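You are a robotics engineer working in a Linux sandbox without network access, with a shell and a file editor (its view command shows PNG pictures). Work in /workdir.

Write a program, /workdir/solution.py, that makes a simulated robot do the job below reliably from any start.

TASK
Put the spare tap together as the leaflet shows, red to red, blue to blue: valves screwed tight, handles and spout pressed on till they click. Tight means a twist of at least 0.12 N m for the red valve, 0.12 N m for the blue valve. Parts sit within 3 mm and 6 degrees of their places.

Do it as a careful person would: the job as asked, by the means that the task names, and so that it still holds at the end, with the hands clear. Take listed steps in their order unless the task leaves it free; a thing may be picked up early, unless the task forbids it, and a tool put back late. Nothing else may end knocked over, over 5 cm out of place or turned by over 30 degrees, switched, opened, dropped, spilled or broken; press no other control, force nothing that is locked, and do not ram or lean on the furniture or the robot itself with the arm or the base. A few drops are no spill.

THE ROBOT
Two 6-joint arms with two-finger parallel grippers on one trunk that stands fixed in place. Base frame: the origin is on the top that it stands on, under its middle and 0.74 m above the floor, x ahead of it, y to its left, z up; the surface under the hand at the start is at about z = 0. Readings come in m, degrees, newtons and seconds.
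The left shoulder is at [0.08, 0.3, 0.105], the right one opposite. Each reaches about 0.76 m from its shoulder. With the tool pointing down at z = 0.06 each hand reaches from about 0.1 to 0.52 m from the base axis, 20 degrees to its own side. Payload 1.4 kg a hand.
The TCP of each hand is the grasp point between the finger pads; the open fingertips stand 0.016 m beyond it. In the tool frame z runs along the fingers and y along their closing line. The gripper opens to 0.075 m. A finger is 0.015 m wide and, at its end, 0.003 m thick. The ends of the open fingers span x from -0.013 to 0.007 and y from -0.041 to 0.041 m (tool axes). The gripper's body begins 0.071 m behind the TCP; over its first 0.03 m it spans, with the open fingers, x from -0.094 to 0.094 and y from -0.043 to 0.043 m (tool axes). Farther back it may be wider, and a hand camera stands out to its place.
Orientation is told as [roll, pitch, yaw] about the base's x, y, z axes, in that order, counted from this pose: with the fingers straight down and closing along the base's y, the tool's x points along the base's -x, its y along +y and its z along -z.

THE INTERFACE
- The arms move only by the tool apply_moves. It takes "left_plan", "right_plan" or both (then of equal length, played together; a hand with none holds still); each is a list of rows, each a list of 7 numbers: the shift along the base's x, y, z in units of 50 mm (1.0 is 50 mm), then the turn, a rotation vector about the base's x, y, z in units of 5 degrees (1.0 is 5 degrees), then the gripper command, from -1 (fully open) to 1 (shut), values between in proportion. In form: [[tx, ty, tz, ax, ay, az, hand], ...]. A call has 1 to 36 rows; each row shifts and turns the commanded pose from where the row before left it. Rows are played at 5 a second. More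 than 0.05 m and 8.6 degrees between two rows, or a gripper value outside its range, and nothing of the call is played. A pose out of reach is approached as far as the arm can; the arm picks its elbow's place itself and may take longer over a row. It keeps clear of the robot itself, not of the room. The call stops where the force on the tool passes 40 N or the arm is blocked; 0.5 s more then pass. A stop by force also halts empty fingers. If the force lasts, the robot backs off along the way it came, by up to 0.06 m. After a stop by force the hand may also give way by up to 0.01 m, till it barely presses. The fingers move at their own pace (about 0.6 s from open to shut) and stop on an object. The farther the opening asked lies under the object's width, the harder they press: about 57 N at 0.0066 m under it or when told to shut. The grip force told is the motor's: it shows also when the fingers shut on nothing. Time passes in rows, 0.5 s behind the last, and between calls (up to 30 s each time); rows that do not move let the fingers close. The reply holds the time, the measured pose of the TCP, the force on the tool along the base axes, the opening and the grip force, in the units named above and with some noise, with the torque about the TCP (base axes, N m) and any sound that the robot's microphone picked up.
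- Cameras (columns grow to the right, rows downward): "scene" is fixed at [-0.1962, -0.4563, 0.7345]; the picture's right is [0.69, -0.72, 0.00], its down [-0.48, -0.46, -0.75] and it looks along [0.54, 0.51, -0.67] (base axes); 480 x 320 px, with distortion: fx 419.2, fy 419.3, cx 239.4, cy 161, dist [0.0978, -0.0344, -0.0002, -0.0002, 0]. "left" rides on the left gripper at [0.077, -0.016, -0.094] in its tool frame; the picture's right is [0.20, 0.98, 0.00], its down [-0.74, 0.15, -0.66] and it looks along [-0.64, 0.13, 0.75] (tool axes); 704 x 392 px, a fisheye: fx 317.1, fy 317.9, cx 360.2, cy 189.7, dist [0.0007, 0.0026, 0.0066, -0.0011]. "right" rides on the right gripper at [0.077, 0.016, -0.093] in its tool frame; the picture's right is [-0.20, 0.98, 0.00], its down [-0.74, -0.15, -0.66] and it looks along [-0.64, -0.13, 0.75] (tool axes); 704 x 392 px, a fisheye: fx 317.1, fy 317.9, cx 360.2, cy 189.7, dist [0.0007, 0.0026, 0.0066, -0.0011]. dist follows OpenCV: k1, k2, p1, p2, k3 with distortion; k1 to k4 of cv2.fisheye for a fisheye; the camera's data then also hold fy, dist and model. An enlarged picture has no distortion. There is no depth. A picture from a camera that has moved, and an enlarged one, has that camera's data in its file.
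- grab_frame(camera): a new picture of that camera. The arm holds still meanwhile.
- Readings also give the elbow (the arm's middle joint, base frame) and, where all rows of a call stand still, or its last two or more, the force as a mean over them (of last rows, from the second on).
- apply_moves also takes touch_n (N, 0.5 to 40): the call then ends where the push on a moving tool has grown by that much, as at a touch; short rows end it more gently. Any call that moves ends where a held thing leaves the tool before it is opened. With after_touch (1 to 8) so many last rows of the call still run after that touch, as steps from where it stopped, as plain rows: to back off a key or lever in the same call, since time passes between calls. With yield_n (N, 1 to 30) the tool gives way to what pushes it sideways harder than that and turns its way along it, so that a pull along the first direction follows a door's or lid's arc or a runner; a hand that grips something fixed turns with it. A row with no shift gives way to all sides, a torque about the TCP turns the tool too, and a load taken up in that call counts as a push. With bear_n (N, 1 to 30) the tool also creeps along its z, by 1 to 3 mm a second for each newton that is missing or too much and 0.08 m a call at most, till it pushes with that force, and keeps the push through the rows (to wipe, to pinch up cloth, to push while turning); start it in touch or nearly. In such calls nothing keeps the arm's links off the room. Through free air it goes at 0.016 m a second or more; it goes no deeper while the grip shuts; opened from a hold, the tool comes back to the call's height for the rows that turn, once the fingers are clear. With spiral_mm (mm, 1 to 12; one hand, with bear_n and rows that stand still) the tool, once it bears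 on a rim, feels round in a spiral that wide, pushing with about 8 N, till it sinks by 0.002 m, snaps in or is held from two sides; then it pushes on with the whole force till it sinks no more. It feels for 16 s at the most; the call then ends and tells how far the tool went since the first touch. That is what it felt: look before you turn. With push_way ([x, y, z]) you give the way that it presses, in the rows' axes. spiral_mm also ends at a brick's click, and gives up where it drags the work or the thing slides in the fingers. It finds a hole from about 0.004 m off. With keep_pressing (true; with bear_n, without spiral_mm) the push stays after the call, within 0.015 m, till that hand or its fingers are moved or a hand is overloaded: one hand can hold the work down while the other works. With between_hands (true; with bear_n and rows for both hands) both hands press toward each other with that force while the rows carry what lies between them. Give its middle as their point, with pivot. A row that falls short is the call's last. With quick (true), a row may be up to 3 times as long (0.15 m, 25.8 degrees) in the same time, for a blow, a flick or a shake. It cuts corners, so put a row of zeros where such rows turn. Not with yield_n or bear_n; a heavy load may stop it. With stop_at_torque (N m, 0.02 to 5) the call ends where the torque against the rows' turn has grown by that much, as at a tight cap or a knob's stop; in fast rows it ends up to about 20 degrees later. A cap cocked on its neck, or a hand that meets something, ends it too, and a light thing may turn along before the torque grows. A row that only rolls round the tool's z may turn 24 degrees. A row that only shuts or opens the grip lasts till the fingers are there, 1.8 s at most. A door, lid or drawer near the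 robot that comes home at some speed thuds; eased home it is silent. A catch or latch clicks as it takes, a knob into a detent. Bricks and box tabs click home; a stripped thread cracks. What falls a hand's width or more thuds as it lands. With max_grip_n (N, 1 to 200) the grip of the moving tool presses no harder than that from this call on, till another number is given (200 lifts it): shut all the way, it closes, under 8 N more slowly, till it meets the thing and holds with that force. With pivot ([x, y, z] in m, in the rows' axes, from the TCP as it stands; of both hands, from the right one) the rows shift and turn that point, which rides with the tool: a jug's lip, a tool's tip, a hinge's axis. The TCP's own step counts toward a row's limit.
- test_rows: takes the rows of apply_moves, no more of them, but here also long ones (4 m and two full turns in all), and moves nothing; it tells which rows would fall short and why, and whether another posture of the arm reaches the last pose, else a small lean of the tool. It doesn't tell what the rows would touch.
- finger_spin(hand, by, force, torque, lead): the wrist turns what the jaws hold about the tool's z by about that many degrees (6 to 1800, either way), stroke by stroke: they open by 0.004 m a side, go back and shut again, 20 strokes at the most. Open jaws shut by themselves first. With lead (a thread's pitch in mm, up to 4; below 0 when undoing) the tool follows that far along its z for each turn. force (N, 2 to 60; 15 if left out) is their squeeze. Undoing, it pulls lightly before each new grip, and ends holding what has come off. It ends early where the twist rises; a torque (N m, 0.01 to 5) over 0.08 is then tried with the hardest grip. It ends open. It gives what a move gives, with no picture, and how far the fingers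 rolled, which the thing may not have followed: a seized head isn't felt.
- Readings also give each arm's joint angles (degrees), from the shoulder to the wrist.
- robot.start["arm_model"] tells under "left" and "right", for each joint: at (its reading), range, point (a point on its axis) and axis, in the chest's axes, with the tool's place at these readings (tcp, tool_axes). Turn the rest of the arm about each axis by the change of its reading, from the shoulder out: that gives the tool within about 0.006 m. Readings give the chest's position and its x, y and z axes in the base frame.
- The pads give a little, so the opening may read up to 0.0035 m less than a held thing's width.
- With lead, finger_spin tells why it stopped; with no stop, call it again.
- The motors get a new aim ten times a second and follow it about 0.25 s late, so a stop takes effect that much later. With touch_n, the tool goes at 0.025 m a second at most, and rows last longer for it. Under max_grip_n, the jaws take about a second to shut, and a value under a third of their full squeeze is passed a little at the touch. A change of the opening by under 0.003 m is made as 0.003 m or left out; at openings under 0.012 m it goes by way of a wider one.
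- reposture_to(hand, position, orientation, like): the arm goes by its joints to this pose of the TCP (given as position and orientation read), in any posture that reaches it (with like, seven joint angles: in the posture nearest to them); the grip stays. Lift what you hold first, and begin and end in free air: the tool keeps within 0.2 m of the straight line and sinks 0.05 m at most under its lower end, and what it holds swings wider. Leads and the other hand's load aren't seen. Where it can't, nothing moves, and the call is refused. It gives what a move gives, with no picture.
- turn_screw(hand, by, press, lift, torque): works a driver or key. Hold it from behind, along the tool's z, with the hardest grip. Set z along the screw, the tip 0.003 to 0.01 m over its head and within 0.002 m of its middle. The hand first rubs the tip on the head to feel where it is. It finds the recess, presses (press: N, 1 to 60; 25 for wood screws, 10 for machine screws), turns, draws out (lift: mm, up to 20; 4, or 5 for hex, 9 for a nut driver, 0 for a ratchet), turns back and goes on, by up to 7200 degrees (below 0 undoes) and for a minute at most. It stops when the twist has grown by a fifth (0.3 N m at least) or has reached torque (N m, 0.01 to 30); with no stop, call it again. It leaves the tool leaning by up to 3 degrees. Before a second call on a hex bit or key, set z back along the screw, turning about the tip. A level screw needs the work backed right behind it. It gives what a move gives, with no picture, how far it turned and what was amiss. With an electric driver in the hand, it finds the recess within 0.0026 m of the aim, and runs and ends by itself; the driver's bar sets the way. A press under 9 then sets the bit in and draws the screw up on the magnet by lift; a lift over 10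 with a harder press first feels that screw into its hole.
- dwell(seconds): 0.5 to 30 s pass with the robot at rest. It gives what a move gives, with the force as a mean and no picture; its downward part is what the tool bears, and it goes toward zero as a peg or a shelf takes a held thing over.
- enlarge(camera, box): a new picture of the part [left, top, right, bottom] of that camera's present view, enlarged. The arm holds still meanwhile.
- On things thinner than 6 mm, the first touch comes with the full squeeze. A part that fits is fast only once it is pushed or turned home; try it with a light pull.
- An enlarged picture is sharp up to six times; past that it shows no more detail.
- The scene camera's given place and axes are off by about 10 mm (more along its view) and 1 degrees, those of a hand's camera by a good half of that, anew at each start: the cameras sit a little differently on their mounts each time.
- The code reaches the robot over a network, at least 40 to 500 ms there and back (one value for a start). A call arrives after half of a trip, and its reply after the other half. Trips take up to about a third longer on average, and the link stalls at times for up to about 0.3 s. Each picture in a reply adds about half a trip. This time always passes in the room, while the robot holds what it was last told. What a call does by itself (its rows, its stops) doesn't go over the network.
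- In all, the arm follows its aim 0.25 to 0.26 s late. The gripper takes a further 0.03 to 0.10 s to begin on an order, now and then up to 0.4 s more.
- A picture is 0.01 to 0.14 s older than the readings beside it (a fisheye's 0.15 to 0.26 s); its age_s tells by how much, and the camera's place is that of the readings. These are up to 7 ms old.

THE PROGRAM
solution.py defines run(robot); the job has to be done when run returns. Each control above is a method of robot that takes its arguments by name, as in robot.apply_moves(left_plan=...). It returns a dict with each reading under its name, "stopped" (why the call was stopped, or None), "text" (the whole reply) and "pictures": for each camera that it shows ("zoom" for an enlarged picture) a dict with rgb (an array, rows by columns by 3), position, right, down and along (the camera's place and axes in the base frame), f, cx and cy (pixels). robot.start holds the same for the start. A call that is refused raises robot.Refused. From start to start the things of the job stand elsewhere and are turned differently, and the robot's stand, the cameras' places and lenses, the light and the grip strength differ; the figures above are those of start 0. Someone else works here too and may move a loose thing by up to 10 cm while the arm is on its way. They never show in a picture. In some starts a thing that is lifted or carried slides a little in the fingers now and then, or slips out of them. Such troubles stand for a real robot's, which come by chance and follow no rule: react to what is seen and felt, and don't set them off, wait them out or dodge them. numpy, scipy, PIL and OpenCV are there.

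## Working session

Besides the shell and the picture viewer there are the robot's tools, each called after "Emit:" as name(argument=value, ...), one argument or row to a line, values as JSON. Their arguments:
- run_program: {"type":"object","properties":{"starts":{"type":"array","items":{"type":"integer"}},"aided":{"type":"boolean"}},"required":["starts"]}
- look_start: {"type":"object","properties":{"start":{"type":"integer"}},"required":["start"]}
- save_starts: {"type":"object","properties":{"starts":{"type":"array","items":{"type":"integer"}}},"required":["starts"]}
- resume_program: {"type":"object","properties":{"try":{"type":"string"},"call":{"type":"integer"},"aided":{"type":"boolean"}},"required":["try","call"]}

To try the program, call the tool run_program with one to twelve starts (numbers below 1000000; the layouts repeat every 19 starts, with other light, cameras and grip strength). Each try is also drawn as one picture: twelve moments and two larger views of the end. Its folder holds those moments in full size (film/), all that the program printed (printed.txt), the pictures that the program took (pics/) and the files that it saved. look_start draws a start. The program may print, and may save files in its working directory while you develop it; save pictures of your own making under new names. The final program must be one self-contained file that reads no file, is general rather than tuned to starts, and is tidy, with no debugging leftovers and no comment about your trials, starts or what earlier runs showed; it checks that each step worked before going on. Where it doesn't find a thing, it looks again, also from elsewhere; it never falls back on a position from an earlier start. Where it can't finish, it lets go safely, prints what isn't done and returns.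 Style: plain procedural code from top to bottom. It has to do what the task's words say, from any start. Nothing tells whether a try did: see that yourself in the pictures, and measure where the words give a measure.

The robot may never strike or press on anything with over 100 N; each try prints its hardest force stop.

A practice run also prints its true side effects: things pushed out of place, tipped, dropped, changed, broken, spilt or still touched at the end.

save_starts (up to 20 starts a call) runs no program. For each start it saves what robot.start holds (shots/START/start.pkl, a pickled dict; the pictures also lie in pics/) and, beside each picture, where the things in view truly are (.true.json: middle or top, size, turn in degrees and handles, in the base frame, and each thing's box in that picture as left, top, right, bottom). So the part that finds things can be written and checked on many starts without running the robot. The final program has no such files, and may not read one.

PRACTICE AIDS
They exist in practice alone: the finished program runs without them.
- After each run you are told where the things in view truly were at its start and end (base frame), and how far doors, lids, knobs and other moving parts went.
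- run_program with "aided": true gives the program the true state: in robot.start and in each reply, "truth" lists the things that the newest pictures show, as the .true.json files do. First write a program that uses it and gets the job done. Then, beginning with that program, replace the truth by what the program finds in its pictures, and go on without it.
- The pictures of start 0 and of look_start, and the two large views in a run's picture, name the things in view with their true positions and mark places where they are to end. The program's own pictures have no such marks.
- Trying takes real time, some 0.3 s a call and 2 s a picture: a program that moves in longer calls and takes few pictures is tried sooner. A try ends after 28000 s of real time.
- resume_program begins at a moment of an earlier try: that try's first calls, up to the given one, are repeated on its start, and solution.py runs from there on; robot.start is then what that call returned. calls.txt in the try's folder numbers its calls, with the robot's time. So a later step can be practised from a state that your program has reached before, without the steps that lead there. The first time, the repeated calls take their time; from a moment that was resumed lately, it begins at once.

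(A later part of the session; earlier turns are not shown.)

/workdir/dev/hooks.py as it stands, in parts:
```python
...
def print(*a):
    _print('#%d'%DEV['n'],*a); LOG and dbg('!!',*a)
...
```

```bash
cd /workdir; awk '/== mark spout/{p=1} p' runs/029_start32/log.txt | cut -c1-260 | head -75; ls runs/029_start32 | grep -v '^d[0-9]' | tr '\n' ' '
```

```text
== mark spout call 445 t 908.2
   d178 fit tap q=0.71 n=161 moved [ 0.1 -0.7  0.5  1.  -0.5  0.5]
   d179 fit spout q=0.45 n=121 moved [ -4.5 -12.3  -3.4  -1.6   3.8  -1.3]
   d180 fit spout q=0.36 n=253 moved [-0.3 -1.5 -3.9  1.   2.3 -0.7]
spout {'opening': 0.046, 'width': 0.018, 'cost': 0.07777777777777778, 'seats': True, 'score': 1.9222222222222223, 'hand': 'right', 'to_seat': True} [ 0.34  0.   -0.94] [ 0.29 -0.13  0.08]
   d181 fit spout q=0.33 n=184 moved [ 3.7 -3.5  2.1 -1.3  0.9 -0.3]
!! spout: the spout isn't where it was
   d182 fit spout q=0.44 n=120 moved [-3.9 -7.6 -2.  -1.2  0.8  1.9]
   d183 fit spout q=0.39 n=303 moved [-0.4 -0.7 -1.9  0.3  0.   1.4]
spout {'opening': 0.046, 'width': 0.018, 'cost': 0.2111111111111111, 'seats': True, 'score': 1.788888888888889, 'hand': 'right', 'to_seat': True} [ 0.42  0.   -0.91] [ 0.29 -0.13  0.08]
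   d184 fit spout q=0.31 n=173 moved [ 6.   5.  -1.5 -1.7 -5.7 -3.8]
!! spout: the spout isn't where it was
   d185 fit spout q=0.45 n=118 moved [-0.3  0.6 -0.5 -2.  -1.7 -1. ]
   d186 fit spout q=0.37 n=291 moved [-0.1 -0.5 -0.9 -0.2 -0.   1. ]
spout {'opening': 0.046, 'width': 0.018, 'cost': 0.07777777777777778, 'seats': True, 'score': 1.7295079200519832, 'hand': 'right', 'to_seat': True} [ 0.34  0.   -0.94] [ 0.29 -0.13  0.08]
   d187 fit spout q=0.26 n=180 moved [-1.5  2.7 -2.4 -1.8 -0.4 -1.6]
!! spout: the spout isn't where it was
   d188 fit spout q=0.44 n=120 moved [ 0.5 -1.2  1.1 -2.  -0.9 -0.2]
   d189 fit spout q=0.36 n=294 moved [-0.8  0.5 -0.2  0.6  0.6 -0.5]
spout {'opening': 0.046, 'width': 0.018, 'cost': 0.12323340196099458, 'seats': True, 'score': 1.3967665980390054, 'hand': 'right', 'to_seat': True} [ 0.34  0.   -0.94] [ 0.29 -0.13  0.08]
   #477 right {} F [-0.3, -1.0, 0.5] gap 0.0456 | stopped in row 7 (right hand): the force on the tool passed its limit at 63 N (the readings are from after the stop)
!! spout: the right arm was stopped on its way: stopped in row 7 (right hand): the force on the tool passed its limit at 63 N (the readings are from after the stop); the commanded pose is now the measured one
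   d190 fit spout q=0.42 n=122 moved [ 27.1 -13.8  -5.8  -1.3  -2.6  11.2]
   d191 fit spout q=0.30 n=307 moved [-0.4 -2.2  0.5 -1.1 -1.1  1.1]
   d192 fit spout q=0.68 n=152 moved [ 0.   0.9 -0.   1.2  0.4 -0.3]
   d193 fit spout q=0.65 n=354 moved [-0.1 -0.3  1.2 -0.7 -0.1  0.1]
spout {'opening': 0.046, 'width': 0.018, 'cost': 0.07777777777777778, 'seats': True, 'score': 1.9222222222222223, 'hand': 'right', 'to_seat': True} [ 0.34  0.   -0.94] [ 0.29 -0.13  0.08]
   d194 fit spout q=0.62 n=234 moved [-1.   1.1 -2.7  0.3 -0.1  0.1]
   d195 fit spout q=0.64 n=261 moved [ 0.2 -0.3  0.6 -0.2  0.2  0.1]
   d196 fit spout q=0.63 n=270 moved [ 0.3  1.   0.5  0.  -0.2  0.1]
   d197 fit spout q=0.64 n=212 moved [ 0.2 -0.2  0.3 -0.1  0.1  0.1]
gap 0.0169 0.018 [-0.7  0.4  0.1]
   d198 fit spout q=0.64 n=181 moved [ 0.8 -0.8 -0.5  0.   0.1 -0.2]
   d199 fit spout q=0.68 n=114 moved [ 0.   0.2  0.1 -0.2 -0.1  0. ]
holder rise [(0.83, -2), (0.83, -2), (0.83, -2), (0.62, 16)]
holder rise [(0.83, -2), (0.82, -2), (0.55, 22), (0.33, 35)]
   d200 fit spout q=0.62 n=190 moved [-0.  -0.4 -0.1  1.  -0.9  0.6]
   d201 fit spout q=0.67 n=117 moved [-0.4  0.3  0.4 -0.1 -0.5  0.5]
   d202 fit tap q=0.68 n=252 moved [-0.4  0.8 -0.2  1.1  0.6 -0.1]
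   d203 fit spout q=0.70 n=197 moved [-0.3  0.1 -0.1  0.1  0.1  0.2]
   d204 fit spout q=0.68 n=119 moved [ 0.2  0.   0.2  0.  -0.2  0. ]
miss [-0.16 -2.84 10.08  1.14  0.68  0.33]
   d205 fit tap q=0.70 n=269 moved [-0.5  1.2  0.   1.1  0.2 -0.3]
   d206 fit spout q=0.68 n=201 moved [-0.3  0.1 -0.1  0.1  0.3  0.1]
   d207 fit spout q=0.66 n=120 moved [ 0.2  0.1 -0.1 -0.1 -0.1 -0.1]
miss [-1.09 -0.27 -0.88 -0.33 -0.25  0.2 ]
   d208 fit tap q=0.74 n=237 moved [-0.7  1.5 -0.1  0.5  1.3  0.1]
   d209 fit spout q=0.69 n=201 moved [-0.3 -0.1  0.1  0.1  0.2  0.2]
   d210 fit spout q=0.67 n=121 moved [ 0.3  0.1 -0.  -0.1 -0.2 -0.1]
miss [ 1.91  0.79  0.38 -0.68  0.92 -0.34]
   d211 fit tap q=0.72 n=250 moved [-1.2  1.  -0.4  0.7  1.3  0. ]
   d212 fit spout q=0.70 n=201 moved [-0.3 -0.1 -0.   0.1  0.1  0.1]
   d213 fit spout q=0.67 n=121 moved [ 0.3  0.2 -0.  -0.1 -0.1 -0.1]
miss [-0.71 -0.74  0.82  0.14  0.09 -0.  ]
   d214 fit tap q=0.72 n=263 moved [-0.6  0.5 -0.3  1.   0.6 -0.2]
   d215 fit spout q=0.68 n=201 moved [-0.3 -0.2  0.   0.2  0.1  0.2]
   d216 fit spout q=0.63 n=123 moved [ 0.1  0.3  0.1  0.  -0.1 -0. ]
miss [-0.93 -1.29  0.33  0.32 -0.48  0.2 ]
   d217 fit tap q=0.72 n=241 moved [-0.9  1.1 -0.1  0.5  1.4  0.2]
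   d218 fit spout q=0.69 n=201 moved [-0.  -0.3 -0.1 -0.   0.   0.1]
   d219 fit spout q=0.66 n=123 moved [ 0.2  0.2  0.1  0.  -0.1 -0.1]
miss [ 1.01  1.37 -0.25 -0.64  0.96 -0.15]
== mark lined_spout call 542 t 1089.4
   #543 right {'bear_n': 4} F [1.2, -2.4, 7.2] gap 0.0168 | 
   at [ 1.61 -1.89  1.69 -0.62 -0.33 -0.29]
   at [ 1.61 -1.89  1.69 -0.62 -0.33 -0.29]
   d220 fit tap q=0.69 n=259 moved [-1.2  1.3 -1.1  0.5  0.8  0.1]
   d221 fit spout q=0.69 n=204 moved [-0.5 -0.1 -0.   0.4 -0.7  0.7]
   d222 fit spout q=0.65 n=124 moved [ 0.5 -0.   0.2  0.1 -0.3 -0.1]
   sunk [-0.11 -1.05  2.85  0.3  -0.09  0.29]
   push 3 [ 0.9 -2.3 11. ] [-0.2, -0.12, -0.01]
   push 6 [ 0.7 -2.4 13.8] [-0.21, -0.13, -0.02]
   #549 right {} F [0.6, -5.2, 18.6] gap 0.0169 | heard: snap
   push 9 [ 0.6 -5.2 18.6] [0.01, -0.28, -0.08]
   eased [-2.8 -1.6 -0.1]
calls.txt dev.pkl film film.png log.txt pics printed.txt solution.py state_blue_handle.pkl state_blue_shroud.pkl state_blue_valve.pkl state_lined_blue_handle.pkl state_lined_blue_shroud.pkl state_lined_blue_valve.pkl state_lined_red_handle.pkl state_lined_red_shroud.pkl state_lined_red_valve.pkl state_lined_spout.pkl state_on_blue_handle.pkl state_on_blue_shroud.pkl state_on_blue_valve.pkl state_on_red_handle.pkl state_on_red_shroud.pkl state_on_red_valve.pkl state_on_spout.pkl state_red_handle.pkl state_red_shroud.pkl state_red_valve.pkl state_spout.pkl 
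```

```bash
cd /workdir && awk '/== mark on_red_valve/{exit} {print}' runs/029_start37/log.txt | cut -c1-240 | head -90; sed -n 36,48p runs/029_start37/calls.txt | cut -c1-200
```

```text
{'spout': array([ 276., -194.,   30.]), 'red valve': array([ 446., -197.,   15.]), 'blue valve': array([ 449., -391.,   15.]), 'blue handle': array([108.,  14.,  -0.]), 'red handle': array([390.,  92.,  -0.]), 'red shroud': array([207., 152
== mark red_valve call 16 t 21.8
   d001 fit tap q=0.75 n=347 moved [ 2.2 -0.2 -1.1  0.1  0.7 -0.1]
   d002 fit valve q=0.73 n=197 moved [ 1.8 -2.9  1.9 -2.6 -3.1 26.1]
   d003 fit valve q=0.69 n=685 moved [-1.2 -0.   0.1  0.2  0.7  3.4]
red valve {'opening': 0.044, 'width': 0.022, 'cost': 0.0018181818181818299, 'seats': False, 'score': 1.3708000799225175, 'hand': 'right', 'to_seat': False} [-0.87  0.    0.5 ] [ 0.09 -0.44  0.02]
   d004 fit valve q=0.65 n=230 moved [ 2.1 -0.1  2.4 -0.8  0.3 32. ]
   d005 fit valve q=0.65 n=849 moved [-1.7  1.3 -2.   0.7 -0.1 -1.8]
   d006 fit valve q=0.64 n=263 moved [ 0.9 -1.5  2.2 -0.4 -0.1 31. ]
   d007 fit valve q=0.63 n=946 moved [-1.3  1.3 -2.   0.6 -0.2 -1. ]
gap 0.0211 0.022 [-0.5  0.9 -0.2]
   d008 fit valve q=0.61 n=196 moved [ 2.  -4.1  2.1 -0.1  0.2 27.7]
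   d009 fit valve q=0.63 n=765 moved [-0.8  0.7 -1.6  0.1 -0.2  2.1]
   d010 fit valve q=0.61 n=196 moved [ 1.7 -3.9  1.2  0.2  0.1 27.2]
   d011 fit valve q=0.63 n=766 moved [-0.7  0.6 -1.3 -0.3 -0.   2.5]
   at [-6.64 -0.25 -0.85 -0.23 -0.22  0.11]
   #41 right {'bear_n': 2} F [0.3, -0.2, 0.1] gap 0.0211 | 
put down [-3.7  -0.57  0.18 -0.18 -0.22  0.05]
   #44 right {} F [0.8, 0.8, 0.4] gap 0.0751 | stopped in row 3 (right hand): the arm was blocked (arm near the robot's body)
!! red valve: the right arm was stopped on its way: stopped in row 3 (right hand): the arm was blocked (arm near the robot's body); the commanded pose is now the measured one
!! red valve: no camera gets near enough
!! red valve: no camera gets near enough
!! red valve: no camera gets near enough
!! red valve: no camera gets near enough
   d012 fit tap q=0.77 n=197 moved [-0.4 -3.8 -3.3  0.6  1.1 -0.1]
   d013 fit valve q=0.19 n=534 moved [-0.  0.  0. -0.  0.  0.]
likeliest red valve [0.19 0.18 0.18 0.18 0.17 0.17 0.17 0.16 0.15 0.15 0.15 0.15] [283.65 508.55  12.09] [-1.    0.   -0.03]
   d014 fit valve q=0.19 n=594 moved [-0. -0. -0.  0. -0. -0.]
likeliest red valve [0.19 0.19 0.17 0.15 0.15 0.15 0.15 0.15 0.15 0.15 0.15 0.14] [278.9  461.18  17.77] [-0.99 -0.02 -0.13]
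!! red valve: the red valve is nowhere to be seen
   d015 fit valve q=0.68 n=204 moved [-1.7 -7.   1.1 -1.5  3.5 55.5]
   d016 fit valve q=0.66 n=703 moved [-0.3  0.  -0.6  0.3  0.1  2.2]
red valve {'opening': 0.044, 'width': 0.022, 'cost': 0.12919992007748243, 'seats': True, 'score': 1.8708000799225175, 'hand': 'right', 'to_seat': True} [-0.91  0.   -0.42] [0.29 0.06 0.06]
   d017 fit valve q=0.72 n=243 moved [ 0.2  0.3 -2.5 -0.   1.6 -1.3]
   d018 fit valve q=0.72 n=675 moved [0.5 0.2 0.2 0.  0.1 0.7]
   d019 fit valve q=0.71 n=269 moved [ 0.3 -1.   0.1 -0.1 -1.7 -1.6]
   d020 fit valve q=0.70 n=706 moved [-1.   0.3  0.3  0.1 -0.1  0.8]
gap 0.024 0.022 [ 1.7 -1.4  0.6]
   d021 fit valve q=0.68 n=237 moved [ 1.4 -0.5  0.3  0.6 -0.6  0.1]
   d022 fit valve q=0.70 n=668 moved [-0.1  0.1  0.1 -0.3  0.   0.1]
   d023 fit tap q=0.58 n=373 moved [-0.3 -0.7  3.5  0.9  1.1  0.2]
   d024 fit valve q=0.67 n=237 moved [ 1.1 -0.5 -0.1  0.  -0.3  1.9]
   d025 fit valve q=0.68 n=667 moved [-1.   0.5  0.1  0.1  0.2 -0.9]
miss [ 0.93  1.02  9.05 -0.25  2.19 -0.21]
   d026 fit tap q=0.55 n=503 moved [-0.2 -1.3  0.5  0.   1.  -0.7]
   d027 fit valve q=0.69 n=237 moved [ 1.7 -0.7 -0.1  0.   0.   2. ]
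   d028 fit valve q=0.71 n=669 moved [-1.7  0.6  0.1 -0.1  0.1 -1.2]
miss [ 1.04  0.89  1.15 -0.69  0.06  0.76]
   d029 fit tap q=0.54 n=520 moved [ 0.7 -0.6  0.3 -0.2 -0.4 -0.5]
   d030 fit valve q=0.67 n=239 moved [ 1.4 -0.6 -0.1 -0.  -0.2  2. ]
   d031 fit valve q=0.70 n=670 moved [-1.3  0.5  0.1 -0.   0.2 -1.2]
miss [-0.12 -0.41  0.29  0.96 -0.84 -0.17]
== mark lined_red_valve call 123 t 299.0
   #124 right {'bear_n': 4} F [0.3, -0.5, 4.5] gap 0.024 | 
   at [ 1.81  0.06  5.05  0.98 -1.83  0.04]
   at [ 1.81  0.06  5.05  0.98 -1.83  0.04]
36 81.8 s apply_moves
37 82.1 s grab_frame
38 83.3 s enlarge
39 85.8 s apply_moves
40 87.2 s apply_moves
41 89.8 s apply_moves
42 91.2 s apply_moves
43 93.0 s apply_moves
44 94.5 s apply_moves
45 101.2 s apply_moves
46 109.2 s apply_moves
47 111.2 s apply_moves
48 111.5 s grab_frame
```

```bash
cd /workdir && cat dev/sheet.py | head -20; python3 dev/sheet.py v/a.jpg 3 528 runs/029_start32/d179* runs/029_start32/d180* runs/029_start32/d181* runs/029_start32/d188* runs/029_start32/d189* runs/029_start32/d192* ; ls v/a.jpg
```

```text
import sys,cv2,numpy as np
def sheet(ims,out,cols=2,w=None,labels=None):
    H=max(i.shape[0] for i in ims);W=max(i.shape[1] for i in ims)
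    t=[]
    for k,i in enumerate(ims):
        c=np.zeros((H,W,3),np.uint8); c[:i.shape[0],:i.shape[1]]=i if i.ndim==3 else i[...,None]
        if w: c=cv2.resize(c,(w,int(H*w/W)),interpolation=cv2.INTER_AREA if w<W else cv2.INTER_CUBIC)
        if labels: cv2.putText(c,str(labels[k]),(4,16),0,0.5,(0,160,160),2)
        t.append(c)
    while len(t)%cols: t.append(np.zeros_like(t[0]))
    cv2.imwrite(out,np.vstack([np.hstack(t[i:i+cols]) for i in range(0,len(t),cols)]))
if __name__=='__main__':
    out,cols,w=sys.argv[1],int(sys.argv[2]),int(sys.argv[3]); f=sys.argv[4:]
    sheet([cv2.imread(x) for x in f],out,cols,w or None,[x.split('/')[-1][:-4] for x in f])
v/a.jpg
```

View /workdir/v/a.jpg

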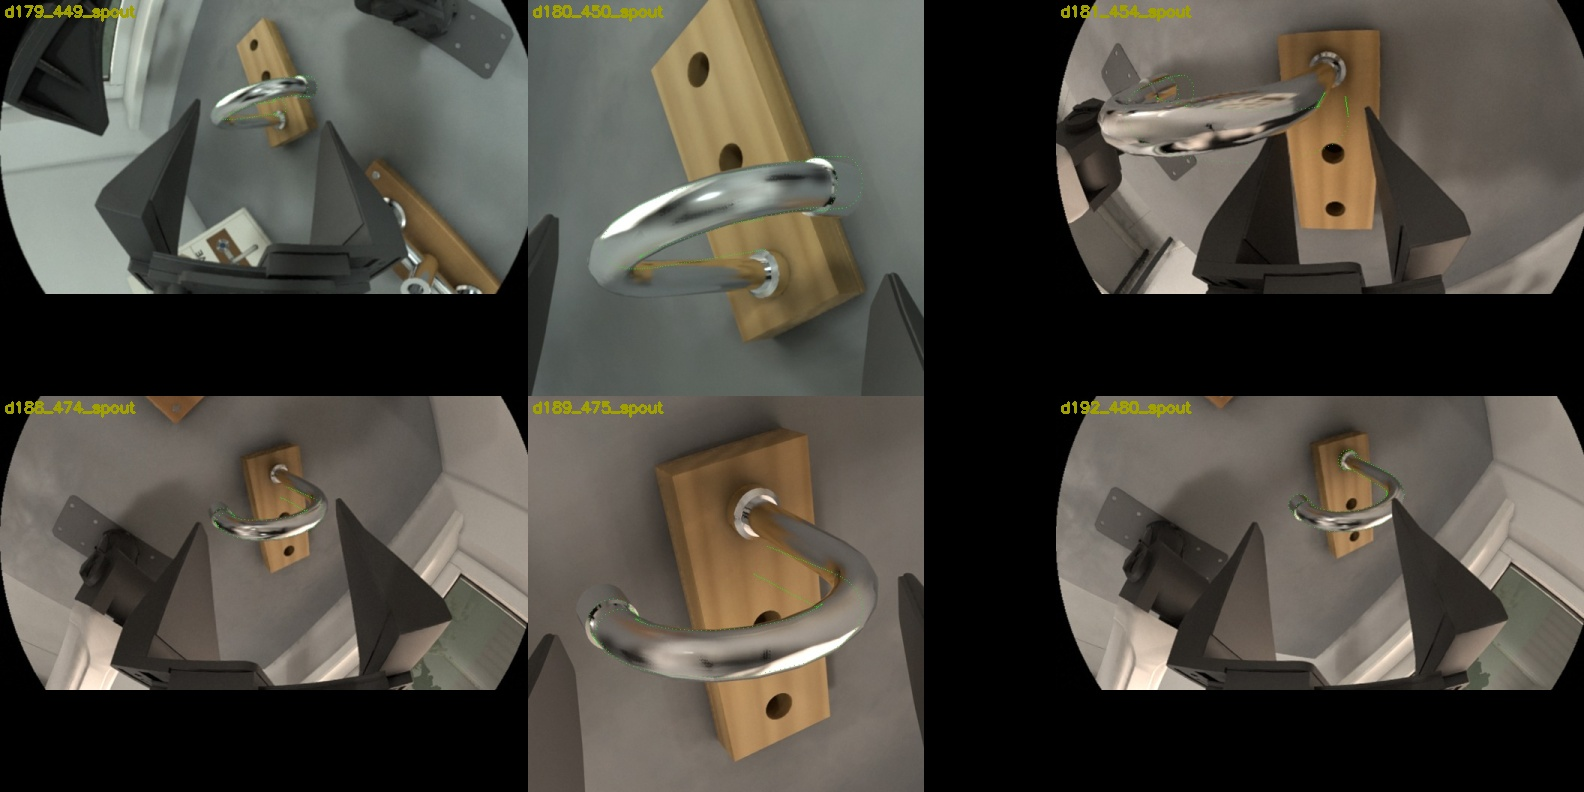

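```bash
cd /workdir && python3 - <<'E'
import re,glob,collections,numpy as np
Q=collections.defaultdict(list)
for f in sorted(glob.glob('runs/02[459]*/log.txt')):
    L=open(f).read().split('\n')
    for i,l in enumerate(L):
        m=re.search(r'd(\d+) fit (\w+) q=([\d.]+) n=(\d+)',l)
        if m: Q[m[2]].append((float(m[3]),f.split('/')[1],m[1],int(m[4])))
for k,v in Q.items():
    q=np.array([x[0] for x in v]); print(k,len(q),np.histogram(q,np.arange(0.1,.95,.05))[0])
    if k not in('tap','holder'): print('   ',[(x[0],x[1][2:].replace('_start','/'),x[2]) for x in v if .3<x[0]<.5][:70])
E
```

```text
valve 927 [  0   3   3   1   2   5   1   8  15  20 121 385 300  57   1   0]
    [(0.32, '4/0', '047'), (0.33, '4/1', '064'), (0.36, '4/2', '056'), (0.49, '4/4', '034'), (0.47, '4/5', '026'), (0.37, '4/5', '028'), (0.43, '5/6', '060'), (0.36, '5/6', '063'), (0.49, '9/33', '068'), (0.4, '9/34', '045'), (0.37, '9/34', '047'), (0.48, '9/35', '023'), (0.48, '9/35', '029')]
holder 18 [0 0 0 0 0 0 0 0 0 0 0 0 0 8 9 1]
tap 891 [  0   0   0   0   0   0   4   6  24  22 103 330 322  76   4   0]
spout 420 [  0   0   0   2   2   4   7   7  41 102 143  99  13   0   0   0]
    [(0.47, '4/1', '208'), (0.43, '4/4', '189'), (0.44, '4/4', '196'), (0.46, '5/9', '153'), (0.45, '9/32', '179'), (0.36, '9/32', '180'), (0.33, '9/32', '181'), (0.44, '9/32', '182'), (0.39, '9/32', '183'), (0.31, '9/32', '184'), (0.45, '9/32', '185'), (0.37, '9/32', '186'), (0.44, '9/32', '188'), (0.36, '9/32', '189'), (0.42, '9/32', '190'), (0.47, '9/33', '214')]
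shroud 763 [  0   3   2   3   6  12  22  63  74 101 117 176 129  49   5   0]
    [(0.49, '4/0', '069'), (0.44, '4/0', '103'), (0.43, '4/0', '104'), (0.38, '4/1', '021'), (0.47, '4/1', '091'), (0.43, '4/1', '095'), (0.46, '4/1', '096'), (0.45, '4/1', '098'), (0.39, '4/1', '102'), (0.38, '4/1', '103'), (0.46, '4/1', '105'), (0.4, '4/1', '107'), (0.45, '4/1', '108'), (0.41, '4/1', '127'), (0.46, '4/1', '128'), (0.47, '4/1', '132'), (0.31, '4/2', '035'), (0.32, '4/2', '036'), (0.34, '4/2', '038'), (0.33, '4/2', '077'), (0.4, '4/2', '080'), (0.48, '4/2', '081'), (0.44, '4/2', '082'), (0.49, '4/2', '084'), (0.37, '4/2', '105'), (0.45, '4/2', '108'), (0.44, '4/2', '118'), (0.48, '4/2', '120'), (0.49, '4/2', '122'), (0.49, '4/2', '123'), (0.43, '4/4', '090'), (0.48, '4/4', '117'), (0.47, '4/5', '064'), (0.39, '5/10', '067'), (0.42, '5/6', '094'), (0.47, '5/6', '095'), (0.48, '5/6', '122'), (0.4, '5/7', '051'), (0.48, '5/7', '052'), (0.35, '5/7', '056'), (0.42, '5/7', '057'), (0.49, '5/7', '079'), (0.43, '5/7', '085'), (0.47, '5/7', '086'), (0.49, '5/9', '045'), (0.46, '5/9', '049'), (0.48, '5/9', '060'), (0.47, '5/9', '080'), (0.44, '5/9', '084'), (0.47, '9/31', '059'), (0.49, '9/31', '065'), (0.48, '9/31', '088'), (0.47, '9/31', '090'), (0.49, '9/31', '092'), (0.48, '9/32', '073'), (0.46, '9/32', '110'), (0.48, '9/32', '112'), (0.48, '9/33', '066'), (0.37, '9/33', '090'), (0.46, '9/33', '092'), (0.47, '9/33', '094'), (0.46, '9/33', '112'), (0.43, '9/33', '115'), (0.41, '9/33', '119'), (0.49, '9/33', '120'), (0.48, '9/34', '039'), (0.41, '9/34', '071'), (0.48, '9/34', '074'), (0.34, '9/34', '097'), (0.38, '9/34', '098')]
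handle 724 [  0   0   6   5   2  10  17 136 260 183  73  20   2   0   0   0]
    [(0.49, '4/0', '127'), (0.49, '4/0', '143'), (0.49, '4/0', '147'), (0.47, '4/1', '150'), (0.46, '4/1', '152'), (0.44, '4/1', '154'), (0.49, '4/1', '159'), (0.48, '4/1', '160'), (0.49, '4/1', '162'), (0.49, '4/1', '165'), (0.47, '4/1', '169'), (0.46, '4/1', '174'), (0.41, '4/1', '175'), (0.49, '4/1', '176'), (0.49, '4/1', '177'), (0.47, '4/1', '181'), (0.42, '4/1', '182'), (0.47, '4/1', '183'), (0.48, '4/1', '184'), (0.41, '4/1', '185'), (0.45, '4/1', '186'), (0.49, '4/1', '191'), (0.49, '4/2', '107'), (0.49, '4/2', '143'), (0.48, '4/2', '145'), (0.47, '4/2', '169'), (0.48, '4/2', '171'), (0.48, '4/2', '178'), (0.46, '4/2', '180'), (0.47, '4/2', '182'), (0.48, '4/4', '145'), (0.49, '4/5', '119'), (0.48, '5/10', '122'), (0.47, '5/10', '124'), (0.46, '5/10', '125'), (0.47, '5/10', '126'), (0.47, '5/10', '127'), (0.46, '5/10', '130'), (0.49, '5/10', '131'), (0.38, '5/10', '140'), (0.35, '5/10', '145'), (0.34, '5/10', '147'), (0.39, '5/10', '152'), (0.4, '5/10', '154'), (0.37, '5/10', '159'), (0.36, '5/10', '161'), (0.38, '5/10', '166'), (0.38, '5/10', '168'), (0.48, '5/11', '133'), (0.44, '5/11', '134'), (0.49, '5/6', '159'), (0.46, '5/6', '184'), (0.48, '5/6', '191'), (0.49, '5/7', '122'), (0.49, '5/8', '128'), (0.48, '5/8', '129'), (0.46, '5/8', '135'), (0.47, '5/8', '136'), (0.47, '5/9', '109'), (0.48, '5/9', '132'), (0.48, '9/31', '113'), (0.44, '9/31', '127'), (0.4, '9/31', '129'), (0.43, '9/31', '131'), (0.47, '9/31', '132'), (0.42, '9/31', '133'), (0.49, '9/31', '135'), (0.45, '9/31', '136'), (0.47, '9/31', '145'), (0.46, '9/32', '140')]
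```

```bash
cd /workdir && cat src/f_find.py src/c_vision.py
```

```text
# ---------------------------------------------------------------- finding the loose things

def tint(cam, colour):
    """How much each pixel looks like brass, red or blue, from 0 to 1."""
    if colour not in cam:
        red, yellow = cam["red"], cam["yellow"]
        value = {"brass": (yellow - 0.5) / 0.25, "red": (red - 0.3 - 0.5 * np.maximum(yellow, 0)) / 0.25,
                 "blue": (-yellow - 0.4 * red - 0.12) / 0.25}[colour]
        cam[colour] = np.clip(value, 0, 1) * ~cam["blind"]
    return cam[colour]


def blobs(cam, mask, z, smallest, largest):
    """Middles at height z of the patches in a mask whose area (square mm) is within the limits."""
    _, _, stats, middles = cv2.connectedComponentsWithStats((mask & ~cam["hidden"]).astype(np.uint8))
    X = on_level(cam, middles[1:], z)
    area = stats[1:, cv2.CC_STAT_AREA] * (norm(X - cam["T"][:3, 3], axis=1) / cam["f"][0] / MM) ** 2
    return [p for p in X[(area > smallest) & (area < largest)] if on_free_table(cam, p)]


def on_free_table(cam, p):
    u, v = np.clip(project(cam, p).round().astype(int), 0, np.array(cam["hidden"].shape[::-1]) - 1)
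    return (GRID[0] < p[:2]).all() and (p[:2] < GRID[1]).all() and unit(p - cam["T"][:3, 3])[2] < -0.35 \
        and not cam["taken"][v, u]


def mark_taken(job, cam):
    """Notes the pixels in which no loose part is to be expected: the leaflet and the robot's feet."""
    cam["taken"] = np.zeros(cam["hidden"].shape, bool)
    if "leaflet" in job["things"]:
        cam["taken"] |= model_mask(cam, LEAFLET, job["things"]["leaflet"], 0)
    cam["taken"] |= model_mask(cam, [lathe((0, 0, 0), [(55, 0), (55, 70)]), lathe((0, 0, 0), [(25, 0), (25, 400)])], np.eye(4))
    for hand in HANDS:
        cam["taken"] |= model_mask(cam, [box((0, 0, 0), (42, 105, 3)), box((0, 0, 60), (42, 45, 60))], frame(arm_base(hand)))


def on_its_side(x, y, yaw, lean=6 * DEG):
    """A valve that lies with its middle at x, y and its stem toward yaw."""
    return flat(x, y, yaw, 0.012) @ frame(R=about(1, 90 * DEG + lean)) @ frame([0, 0, -0.031])


def on_table(T, z=0.0):
    return flat(*T[:2, 3], yaw_of(T), z)


def valves_in(cam):
    body = [(0, y, z) for y in (-6, 0, 6) for z in (9, 16, 23, 30)] + [(0, 0, z) for z in range(41, 61, 3)]
    beside = [(0, y, z) for y in (-9, 9) for z in (46, 52, 58)] + [(0, y, z) for y in (-17, 17) for z in (8, 28)]
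    points = np.array(body + beside + [(0, 0, -6), (0, 0, 68)]) * MM
    weights = np.r_[np.ones(len(body)), -np.ones(len(beside) + 2)] / len(body)
    marks = np.array([(x, y, z) for x in (-6, 0) for y in (-6, 0, 6) for z in (1, 3, 36)]) * MM
    shifts, yaws = np.arange(-14, 15, 2) * MM, np.arange(0, 360, 10) * DEG
    brass = cv2.morphologyEx((tint(cam, "brass") > 0.5).astype(np.uint8), cv2.MORPH_CLOSE, np.ones((3, 3))) > 0
    found = []
    for p in blobs(cam, brass, 0.012, 150, 1500):
        T = on_its_side(*np.meshgrid(p[0] + shifts, p[1] + shifts, yaws)).reshape(-1, 4, 4)
        score = sample(tint(cam, "brass"), project(cam, apply(T, points))) @ weights
        at_marks = project(cam, apply(T, marks))
        marked = {colour: sample(tint(cam, colour), at_marks).mean(1) for colour in COLOURS}
        k = (score + 0.5 * np.maximum(*marked.values())).argmax()
        colour = max(COLOURS, key=lambda c: marked[c][k])
        if score[k] > 0.45:
            found.append({"T": T[k], "colour": colour, "score": score[k] * min(1.0, 0.2 + 4 * marked[colour][k])})
    return found


def handles_in(cam):
    found = []
    for colour in COLOURS:
        for p in blobs(cam, tint(cam, colour) > 0.5, 0.026, 90, 480):
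            around = project(cam, p + 0.016 * about(2, np.arange(0, 360, 15) * DEG)[..., 0])
            if sample(tint(cam, "brass") + tint(cam, colour), around).mean() < 0.06:
                score, T = max((slide(cam, HANDLE, flat(*p[:2], yaw), 2) for yaw in np.arange(0, 90, 9) * DEG),
                               key=lambda pair: pair[0])
                found.append({"T": on_table(T), "colour": colour, "score": 0.4 + score})
    return found


def shrouds_in(cam):
    """Looks for the dark hole in a shroud's top, with bare grey table round about."""
    circle = about(2, np.arange(0, 360, 22.5) * DEG)[..., 0]
    width = int(0.016 * cam["f"][0] / max(cam["T"][2, 3] - 0.027, 0.05)) | 1
    light = cv2.GaussianBlur(cam["light"], (0, 0), width / 14)
    hollow = cv2.morphologyEx(light, cv2.MORPH_BLACKHAT, cv2.getStructuringElement(cv2.MORPH_ELLIPSE, (width, width)))
    v, u = np.nonzero((hollow > 0.25) & (light == cv2.erode(light, np.ones((5, 5)))) & ~cam["hidden"])
    steps = np.arange(-3, 4) * MM
    nearby = np.stack(np.meshgrid(steps, steps, 0), -1).reshape(-1, 1, 3)
    found = []
    for p in on_level(cam, np.c_[u, v], 0.027):
        if not on_free_table(cam, p):
            continue
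        hole, top = (sample(cam["light"], project(cam, p + nearby + r * circle)) for r in (0.003, 0.008))
        contrast = np.percentile(top, 30, axis=1) - hole.mean(1)
        p = p + nearby[contrast.argmax(), 0]
        around = project(cam, np.vstack([p + r * circle for r in (0.011, 0.03, 0.04)]))
        light, red, yellow = (sample(cam[name], around) for name in ("light", "red", "yellow"))
        grey = (np.abs(red) < 0.12) & (np.abs(yellow) < 0.15)
        even = np.abs(light[16:] - np.median(light[16:])) < 0.25
        if contrast.max() > 0.2 and grey[:16].mean() > 0.7 and (grey[16:] & even).mean() > 0.5:
            score, T = slide(cam, SHROUD, flat(*p[:2]), 2)
            found.append({"T": flat(*p[:2]), "colour": None, "score": min(contrast.max(), 0.6) + score})
    return [one for one in found if one is max((other for other in found if apart(one["T"], other["T"]) < 0.02),
                                               key=lambda other: other["score"])]


FINDERS = {"valve": valves_in, "handle": handles_in, "shroud": shrouds_in}
MIDDLES = {"valve": frame([0, 0, 0.031]), "handle": frame([0, 0, 0.014]), "shroud": frame([0, 0, 0.014]),
           "spout": frame([0.04, 0, 0.07])}
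COLOURS = ("red", "blue")


def agreed(job, cams, kind):
    """The things of one kind on which the pictures agree, the surest first."""
    seen = [{**one, "at": one["T"] @ MIDDLES[kind]} for cam in cams for one in FINDERS[kind](cam)]
    seen = [one for one in seen if room_to(fixtures(job), one["at"][None, :3, 3], 0.0) > 0]
    found = []
    while seen:
        best = max(seen, key=lambda one: one["score"])
        same = [one for one in seen if apart(one["at"], best["at"]) < 0.025]
        seen = [one for one in seen if apart(one["at"], best["at"]) >= 0.025]
        views = sum(shows(cam, project(cam, best["at"][:3, 3] + 0.02 * np.r_[np.eye(3), -np.eye(3)])).all()
                    and on_free_table(cam, best["at"][:3, 3]) for cam in cams)
        votes = sum(one["score"] for one in same if one["colour"] == best["colour"])
        middle = np.average([one["at"][:3, 3] for one in same], 0, [one["score"] ** 2 for one in same])
        found.append({**best, "T": shifted(best["T"], middle - best["at"][:3, 3]),
                      "score": votes / (max(views, len(same)) + 1) ** 0.7})
    return sorted(found, key=lambda one: -one["score"])


def find_board(job, cams, model):
    """The pose of a wooden block other than the tap's board, or None."""
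    half, tried = model[0]["half"], []
    for cam in cams:
        for T in boards(cam, half[:2], 2 * half[2], 3):
            if room_to(fixtures(job), raised(T, 0.01)[None, :3, 3], 0.0) > 0.02 and on_free_table(cam, T[:3, 3]):
                for turn in (0, np.pi)[:len(model)]:
                    fitted, quality, _ = fit([cam], model, T @ flat(0, 0, turn), ON_TABLE, (7, 5, 3, 1.5))
                    tried.append((quality * in_view(cam, model, fitted) ** 0.5, on_table(fitted)))
    scores = [sum(q ** 4 for q, B in tried if apart(A, B) < 0.015) * quality for quality, A in tried]
    return tried[np.argmax(scores)][1] if tried and tried[np.argmax(scores)][0] > 0.5 else None


ON_TABLE = [0.02, 0.02, 0.003, 0.7 * DEG, 0.7 * DEG, 8 * DEG]


def find_leaflet(cams):
    """The pose of the leaflet's easel: paper that is lighter and warmer than what lies round it."""
    rim = [(0, y, 0, 1) for y in np.linspace(-0.19, 0.19, 10)]
    rim += [(s, side * 0.209, -side, 0) for side in (-1, 1) for s in np.linspace(0.02, 0.2, 6)]
    slope = np.array([0.5, 0, 0.866])
    edge, inward = (np.array([s * slope + [0, y, 0] for s, y in pairs])
                    for pairs in ([r[:2] for r in rim], [(r[3], r[2]) for r in rim]))
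    T = flat(*np.meshgrid(np.arange(0.36, 0.58, 0.008), np.arange(-0.45, 0.5, 0.008), np.arange(-9, 10, 3) * DEG)).reshape(-1, 4, 4)
    score = 0
    for cam in cams:
        paper = cv2.dilate(cam["light"] + 2 * np.minimum(cam["yellow"], 0.12), np.ones((3, 3)))
        a, b = (project(cam, apply(T, edge + s * inward)) for s in (0.008, -0.012))
        score += (np.clip(sample(paper, a) - sample(paper, b), -0.3, 0.3) * (shows(cam, a) & shows(cam, b))).sum(1)
    return on_table(fit(cams, LEAFLET, T[score.argmax()], ON_TABLE, (7, 5, 3))[0])


def find_spout(cams, holder):
    """The spout that stands in the hole at one end of its holder."""
    poses = [holder @ flat(x, 0, yaw, 0.027) for x in (-0.07, 0.07) for yaw in np.arange(0, 360, 10) * DEG]
    cams = [cam for cam in cams if in_view(cam, HOLDER, holder) > 0.4]
    scores = [sum(slide(cam, SPOUT, T, 6)[0] ** 2 for cam in cams) for T in poses]
    T, quality, _ = fit(cams, SPOUT, poses[np.argmax(scores)], [0.005, 0.005, 0.002, 2 * DEG, 2 * DEG, 8 * DEG], (5, 3.5, 2.5))
    return T, quality


def fixtures(job):
    """Obstacles for the tap, the holder and the other job's kit."""
    things, blocks = job["things"], [block(job["tap"], TAP_BOARD)]
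    if "holder" in things:
        blocks.append(block(things["holder"], (0.1, 0.04, 0.027)))
    if "kit" in things:
        blocks += [block(things["kit"] @ flat(*at), half) for at, half in KIT]
    return blocks


KIT = [((0, 0), (0.075, 0.035, 0.027)), ((-0.04, 0), (0.012, 0.012, 0.063)), ((-0.13, 0), (0.016, 0.016, 0.023)),
       ((0.027, -0.032, 60 * DEG), (0.046, 0.013, 0.17)), ((0.05, 0.375), (0.21, 0.3, 0.105)), ((0.25, 0.26), (0.12, 0.3, 0.27))]


# ---------------------------------------------------------------- fitting shapes to pictures

def prepare(cam, cast=None):
    """Adds log brightness and colour, the colours counted from the table's grey unless their cast is given."""
    L = np.log(cv2.GaussianBlur(cam["rgb"].astype(np.float32), (0, 0), 0.7) + 12)
    red, yellow = L[..., 0] - L[..., 1], L[..., 1] - L[..., 2]
    v, u = np.mgrid[:L.shape[0], :L.shape[1]]
    cam["blind"] = np.hypot(u - cam["c"][0], v - cam["c"][1]) > (1.09 * cam["f"][0] if cam["fisheye"] else 1e4)
    cam["hidden"] = cam["blind"]
    if cast is None:
        X = on_level(cam, np.dstack([u, v])[::6, ::6], 0)
        table = (np.abs(X[..., 0] - 0.22) < 0.26) & (np.abs(X[..., 1]) < 0.65) & (v[::6, ::6] < 0.6 * len(v))
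        grey = (np.abs(red) < 0.3) & (np.abs(yellow) < 0.25) & ~cam["blind"]
        pick = grey[::6, ::6] & (table | (table.sum() < 300))
        cast = [np.median(channel[::6, ::6][pick]) if pick.any() else 0 for channel in (red, yellow)]
    cam.update(cast=cast, red=red - cast[0], yellow=yellow - cast[1], light=L.mean(2))
    cam["features"] = np.dstack([cam["light"], 1.4 * cam["red"], 1.6 * cam["yellow"]])
    return cam


def sample(image, uv):
    uv = np.asarray(uv, np.float32)
    pts = uv.reshape(-1, 2)
    pts = np.pad(pts, ((0, -len(pts) % 512 + 512), (0, 0))).reshape(-1, 512, 2)
    out = cv2.remap(np.asarray(image, np.float32), pts, None, cv2.INTER_LINEAR, borderMode=cv2.BORDER_REPLICATE)
    return out.reshape(-1, *image.shape[2:])[:uv.size // 2].reshape(uv.shape[:-1] + image.shape[2:])


def shows(cam, uv):
    h, w = cam["hidden"].shape
    u, v = np.clip(uv[..., 0], 0, w - 1).round().astype(int), np.clip(uv[..., 1], 0, h - 1).round().astype(int)
    return (u > 2) & (u < w - 3) & (v > 2) & (v < h - 3) & ~cam["hidden"][v, u]


def hull_mask(cam, X, grow=0):
    """The pixels that the convex hull of some points covers."""
    mask = np.zeros(cam["hidden"].shape, np.uint8)
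    X = X[unit(X - cam["T"][:3, 3]) @ cam["T"][:3, 2] > 0.1]
    if len(X) > 2:
        hull = cv2.convexHull(np.clip(project(cam, X), -9000, 9000).round().astype(np.int32))
        cv2.fillConvexPoly(mask, hull, 1)
        if grow:
            cv2.polylines(mask, [hull], True, 1, 2 * int(grow) + 1)
    return mask > 0


def model_mask(cam, model, T, grow=2):
    mask = np.zeros(cam["hidden"].shape, bool)
    eye = apply(inv(T), cam["T"][:3, 3])
    for solid in model:
        X = apply(T, outline([solid], eye, 0.004)[0]) if solid["kind"] != "lathe" or len(solid["rings"]) else None
        if solid["kind"] == "lathe":
            X = apply(T, outline([{**solid, "rings": solid["profile"]}], eye, 0.003)[0])
        if solid["kind"] == "bow":
            X = X.reshape(2, -1, 3)
            for k in range(0, X.shape[1] - 1, 4):
                mask |= hull_mask(cam, X[:, k:k + 6].reshape(-1, 3), grow)
        else:
            mask |= hull_mask(cam, X, grow)
    return mask


def hand_mask(cam, tool, gap):
    tip = [(6.5, 0, 16.5), (6.5, 2.5, 16.5), (-6, 0, 17.3), (-6, 2.5, 17), (7.6, 6.5, -13), (7.6, 0, -13), (-32, 0.5, -13)]
    root = [(7.6, 6.5, -13), (7.6, 0, -13), (-32, 0.5, -13), (8, 21.5, -49), (7, 25.5, -56), (7, 25.5, -69),
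            (7, 1, -69), (-75, 2, -60), (-75, 25, -69)]
    mask = np.zeros(cam["hidden"].shape, bool)
    for s in (-1, 1):
        for points in (tip, root):
            mask |= hull_mask(cam, apply(tool, (np.array(points) * MM + [0, gap / 2, 0]) * [1, s, 1]), 3)
    for y in np.arange(-66, 66, 12):
        corners = [(x, y + d, z) for x in (8, -30) for d in (0, 12) for z in (-59, -85)]
        mask |= hull_mask(cam, apply(tool, np.array(corners) * MM), 3)
    return mask


def edges_in(cam, model, T, pixels=4):
    eye = apply(inv(T), cam["T"][:3, 3])
    X, D = outline(model, eye, pixels * norm(eye) / cam["f"][0])
    ok = shows(cam, project(cam, apply(T, X)))
    ok[ok] = in_sight(model, X[ok], eye)
    ok[ok] = in_sight(cam.get("screen", ()), apply(T, X[ok]), cam["T"][:3, 3], SIGHT_STEPS[2:])
    return X[ok], D[ok]


def with_normals(cam, T, X, D):
    uv = project(cam, apply(T, X))
    t = unit(project(cam, apply(T, X + D * 1e-4)) - uv)
    return uv, np.stack([-t[..., 1], t[..., 0]], -1)


def nearest_edges(cam, uv, n, sigma):
    """For each point, the offset along its normal to the likeliest edge, and a weight from 0 to 1."""
    reach = np.ceil(2.5 * sigma) + 2
    s = np.arange(-reach, reach + 0.01, 0.5)
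    line = uv[:, None] + n[:, None] * s[:, None]
    profile = sum(sample(cam["features"], line + k * n[:, None, ::-1] * [1, -1]) for k in (-1.2, 0, 1.2)) / 3
    G = norm(profile[:, 2:] - profile[:, :-2], axis=-1) * shows(cam, line[:, 1:-1])
    a, b, c = G[:, :-2], G[:, 1:-1], G[:, 2:]
    w = (b >= a) * (b > c) * (a > 0) * (c > 0) * b ** 2 / (b ** 2 + 0.06 ** 2) * np.exp(-0.5 * (s[2:-2] / sigma) ** 2)
    best = np.arange(len(w)), w.argmax(1)
    fine = 0.25 * (a - c) / np.minimum(a - 2 * b + c, -1e-9)
    return s[2:-2][best[1]] + np.clip(fine[best], -0.5, 0.5), w[best]


def fit(cams, model, T, spread, sigmas=(5, 3.5, 2.5, 1.5, 1.1), prior=None):
    """Moves a shape till its edges lie on those in the pictures.

    spread is how far it may shift along and turn about its own axes from the prior pose.
    Gives the pose, the share of its edges that were found, and the information matrix of the pose."""
    prior, stiff = T if prior is None else prior, 1 / np.array(spread, float) ** 2
    for sigma in sigmas:
        seen = [(cam, *edges_in(cam, model, T)) for cam in cams]
        for _ in range(3):
            H, g, weights = np.zeros((6, 6)), np.zeros(6), [np.zeros(3)]
            for cam, X, D in seen:
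                if len(X) < 3:
                    continue
                uv, n = with_normals(cam, T, X, D)
                d, w = nearest_edges(cam, uv, n, sigma)
                J = ((project(cam, apply(T @ NUDGES, X)) - uv) * n).sum(-1) / 1e-5
                H += J * w @ J.T / sigma ** 2
                g += J * w @ d / sigma ** 2
                weights.append(w)
            T = T @ twist(np.linalg.solve(H + np.diag(stiff), g - stiff * untwist(inv(prior) @ T)))
    return T, np.concatenate(weights).mean(), H


NUDGES = np.array([twist(x) for x in np.eye(6) * 1e-5])


def edge_field(cam, blur):
    """Edge directions as doubled angles, their lengths near 1 on a clear edge."""
    if ("field", blur) not in cam:
        F = cv2.GaussianBlur(cam["features"], (0, 0), blur)
        gx, gy = cv2.Sobel(F, -1, 1, 0) / 8, cv2.Sobel(F, -1, 0, 1) / 8
        xx, xy, yy = (gx * gx).sum(2), (gx * gy).sum(2), (gy * gy).sum(2)
        cam["field", blur] = np.dstack([xx - yy, 2 * xy]) / (xx + yy + (0.05 / (0.5 + blur)) ** 2)[..., None]
    return cam["field", blur]


def edge_scores(cam, uv, n, blur):
    field = sample(edge_field(cam, blur), uv)
    return (field[..., 0] * (n[..., 0] ** 2 - n[..., 1] ** 2) + field[..., 1] * 2 * n[..., 0] * n[..., 1]) * shows(cam, uv)


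def slide(cam, model, T, reach):
    """How well a shape's edges agree at best, and its pose then, turned about the camera by up to reach pixels."""
    X, D = edges_in(cam, model, T, 4)
    if len(X) < 8:
        return 0.0, T
    uv, n = with_normals(cam, T, X, D)
    steps = np.arange(-reach, reach + 1, 2.0)
    shifts = np.stack(np.meshgrid(steps, steps), -1).reshape(-1, 2)
    score = edge_scores(cam, uv + shifts[:, None], n, 1.5).mean(1) - 0.05 * (shifts ** 2).sum(1) / reach ** 2
    R = swing(*rays(cam, uv.mean(0) + np.array([[0, 0], shifts[score.argmax()]])))
    return score.max() * len(X) / (len(X) + 6), frame(cam["T"][:3, 3] - R @ cam["T"][:3, 3], R) @ T


# ---------------------------------------------------------------- finding things

GRID = np.array([-0.06, -0.86]), np.array([0.70, 0.90])


def from_above(cam, image, z, cell):
    """An image spread over the level z, zero where the camera doesn't see it, and the cells' places."""
    x, y = np.meshgrid(*(np.arange(a, b, cell) for a, b in zip(*GRID)), indexing="ij")
    X = np.dstack([x, y, 0 * x + z])
    uv = project(cam, X)
    return sample(image, uv) * (shows(cam, uv) & (unit(X - cam["T"][:3, 3])[..., 2] < -0.4)), X


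def is_wood(cam):
    return (cam["yellow"] > 0.2) & (cam["yellow"] < 0.65) & (cam["red"] > 0.1) & (cam["red"] < 0.6)


def boards(cam, half, z, count):
    """The likeliest poses of a wooden board of that size whose top is at z."""
    cell = 0.005
    wood, X = from_above(cam, is_wood(cam) * 2.0 - 1, z, cell)
    offsets = np.stack(np.meshgrid(*[np.arange(-33, 34) * cell] * 2, indexing="ij"), -1)
    yaws, scores = np.arange(-90, 90, 5) * DEG, []
    for yaw in yaws:
        out = (np.abs(offsets @ about(2, yaw)[:2, :2]) - half).max(-1)
        kernel = ((out < 0) - 0.6 * ((out > 0.004) & (out < 0.02))) / (out < 0).sum()
        scores.append(cv2.filter2D(wood + 0.4 * np.abs(wood), -1, kernel, borderType=cv2.BORDER_CONSTANT))
    scores, found = np.array(scores), []
    for _ in range(count):
        k, i, j = np.unravel_index(scores.argmax(), scores.shape)
        if scores[k, i, j] > 0.3:
            found.append(flat(*X[i, j, :2], yaws[k]))
        scores[:, norm(X - X[i, j], axis=-1) < 0.05] = 0
    return found


ANY_POSE = [0.03] * 3 + [6 * DEG] * 3


def fit_anyhow(cam, model, T, reach=24):
    T, _, _ = fit([cam], model, slide(cam, model, T, reach)[1], [0.02] * 3 + [4 * DEG] * 3, (7, 5, 3.5))
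    return fit([cam], model, T, ANY_POSE, (3.5, 2.5, 1.5, 1.1))
```

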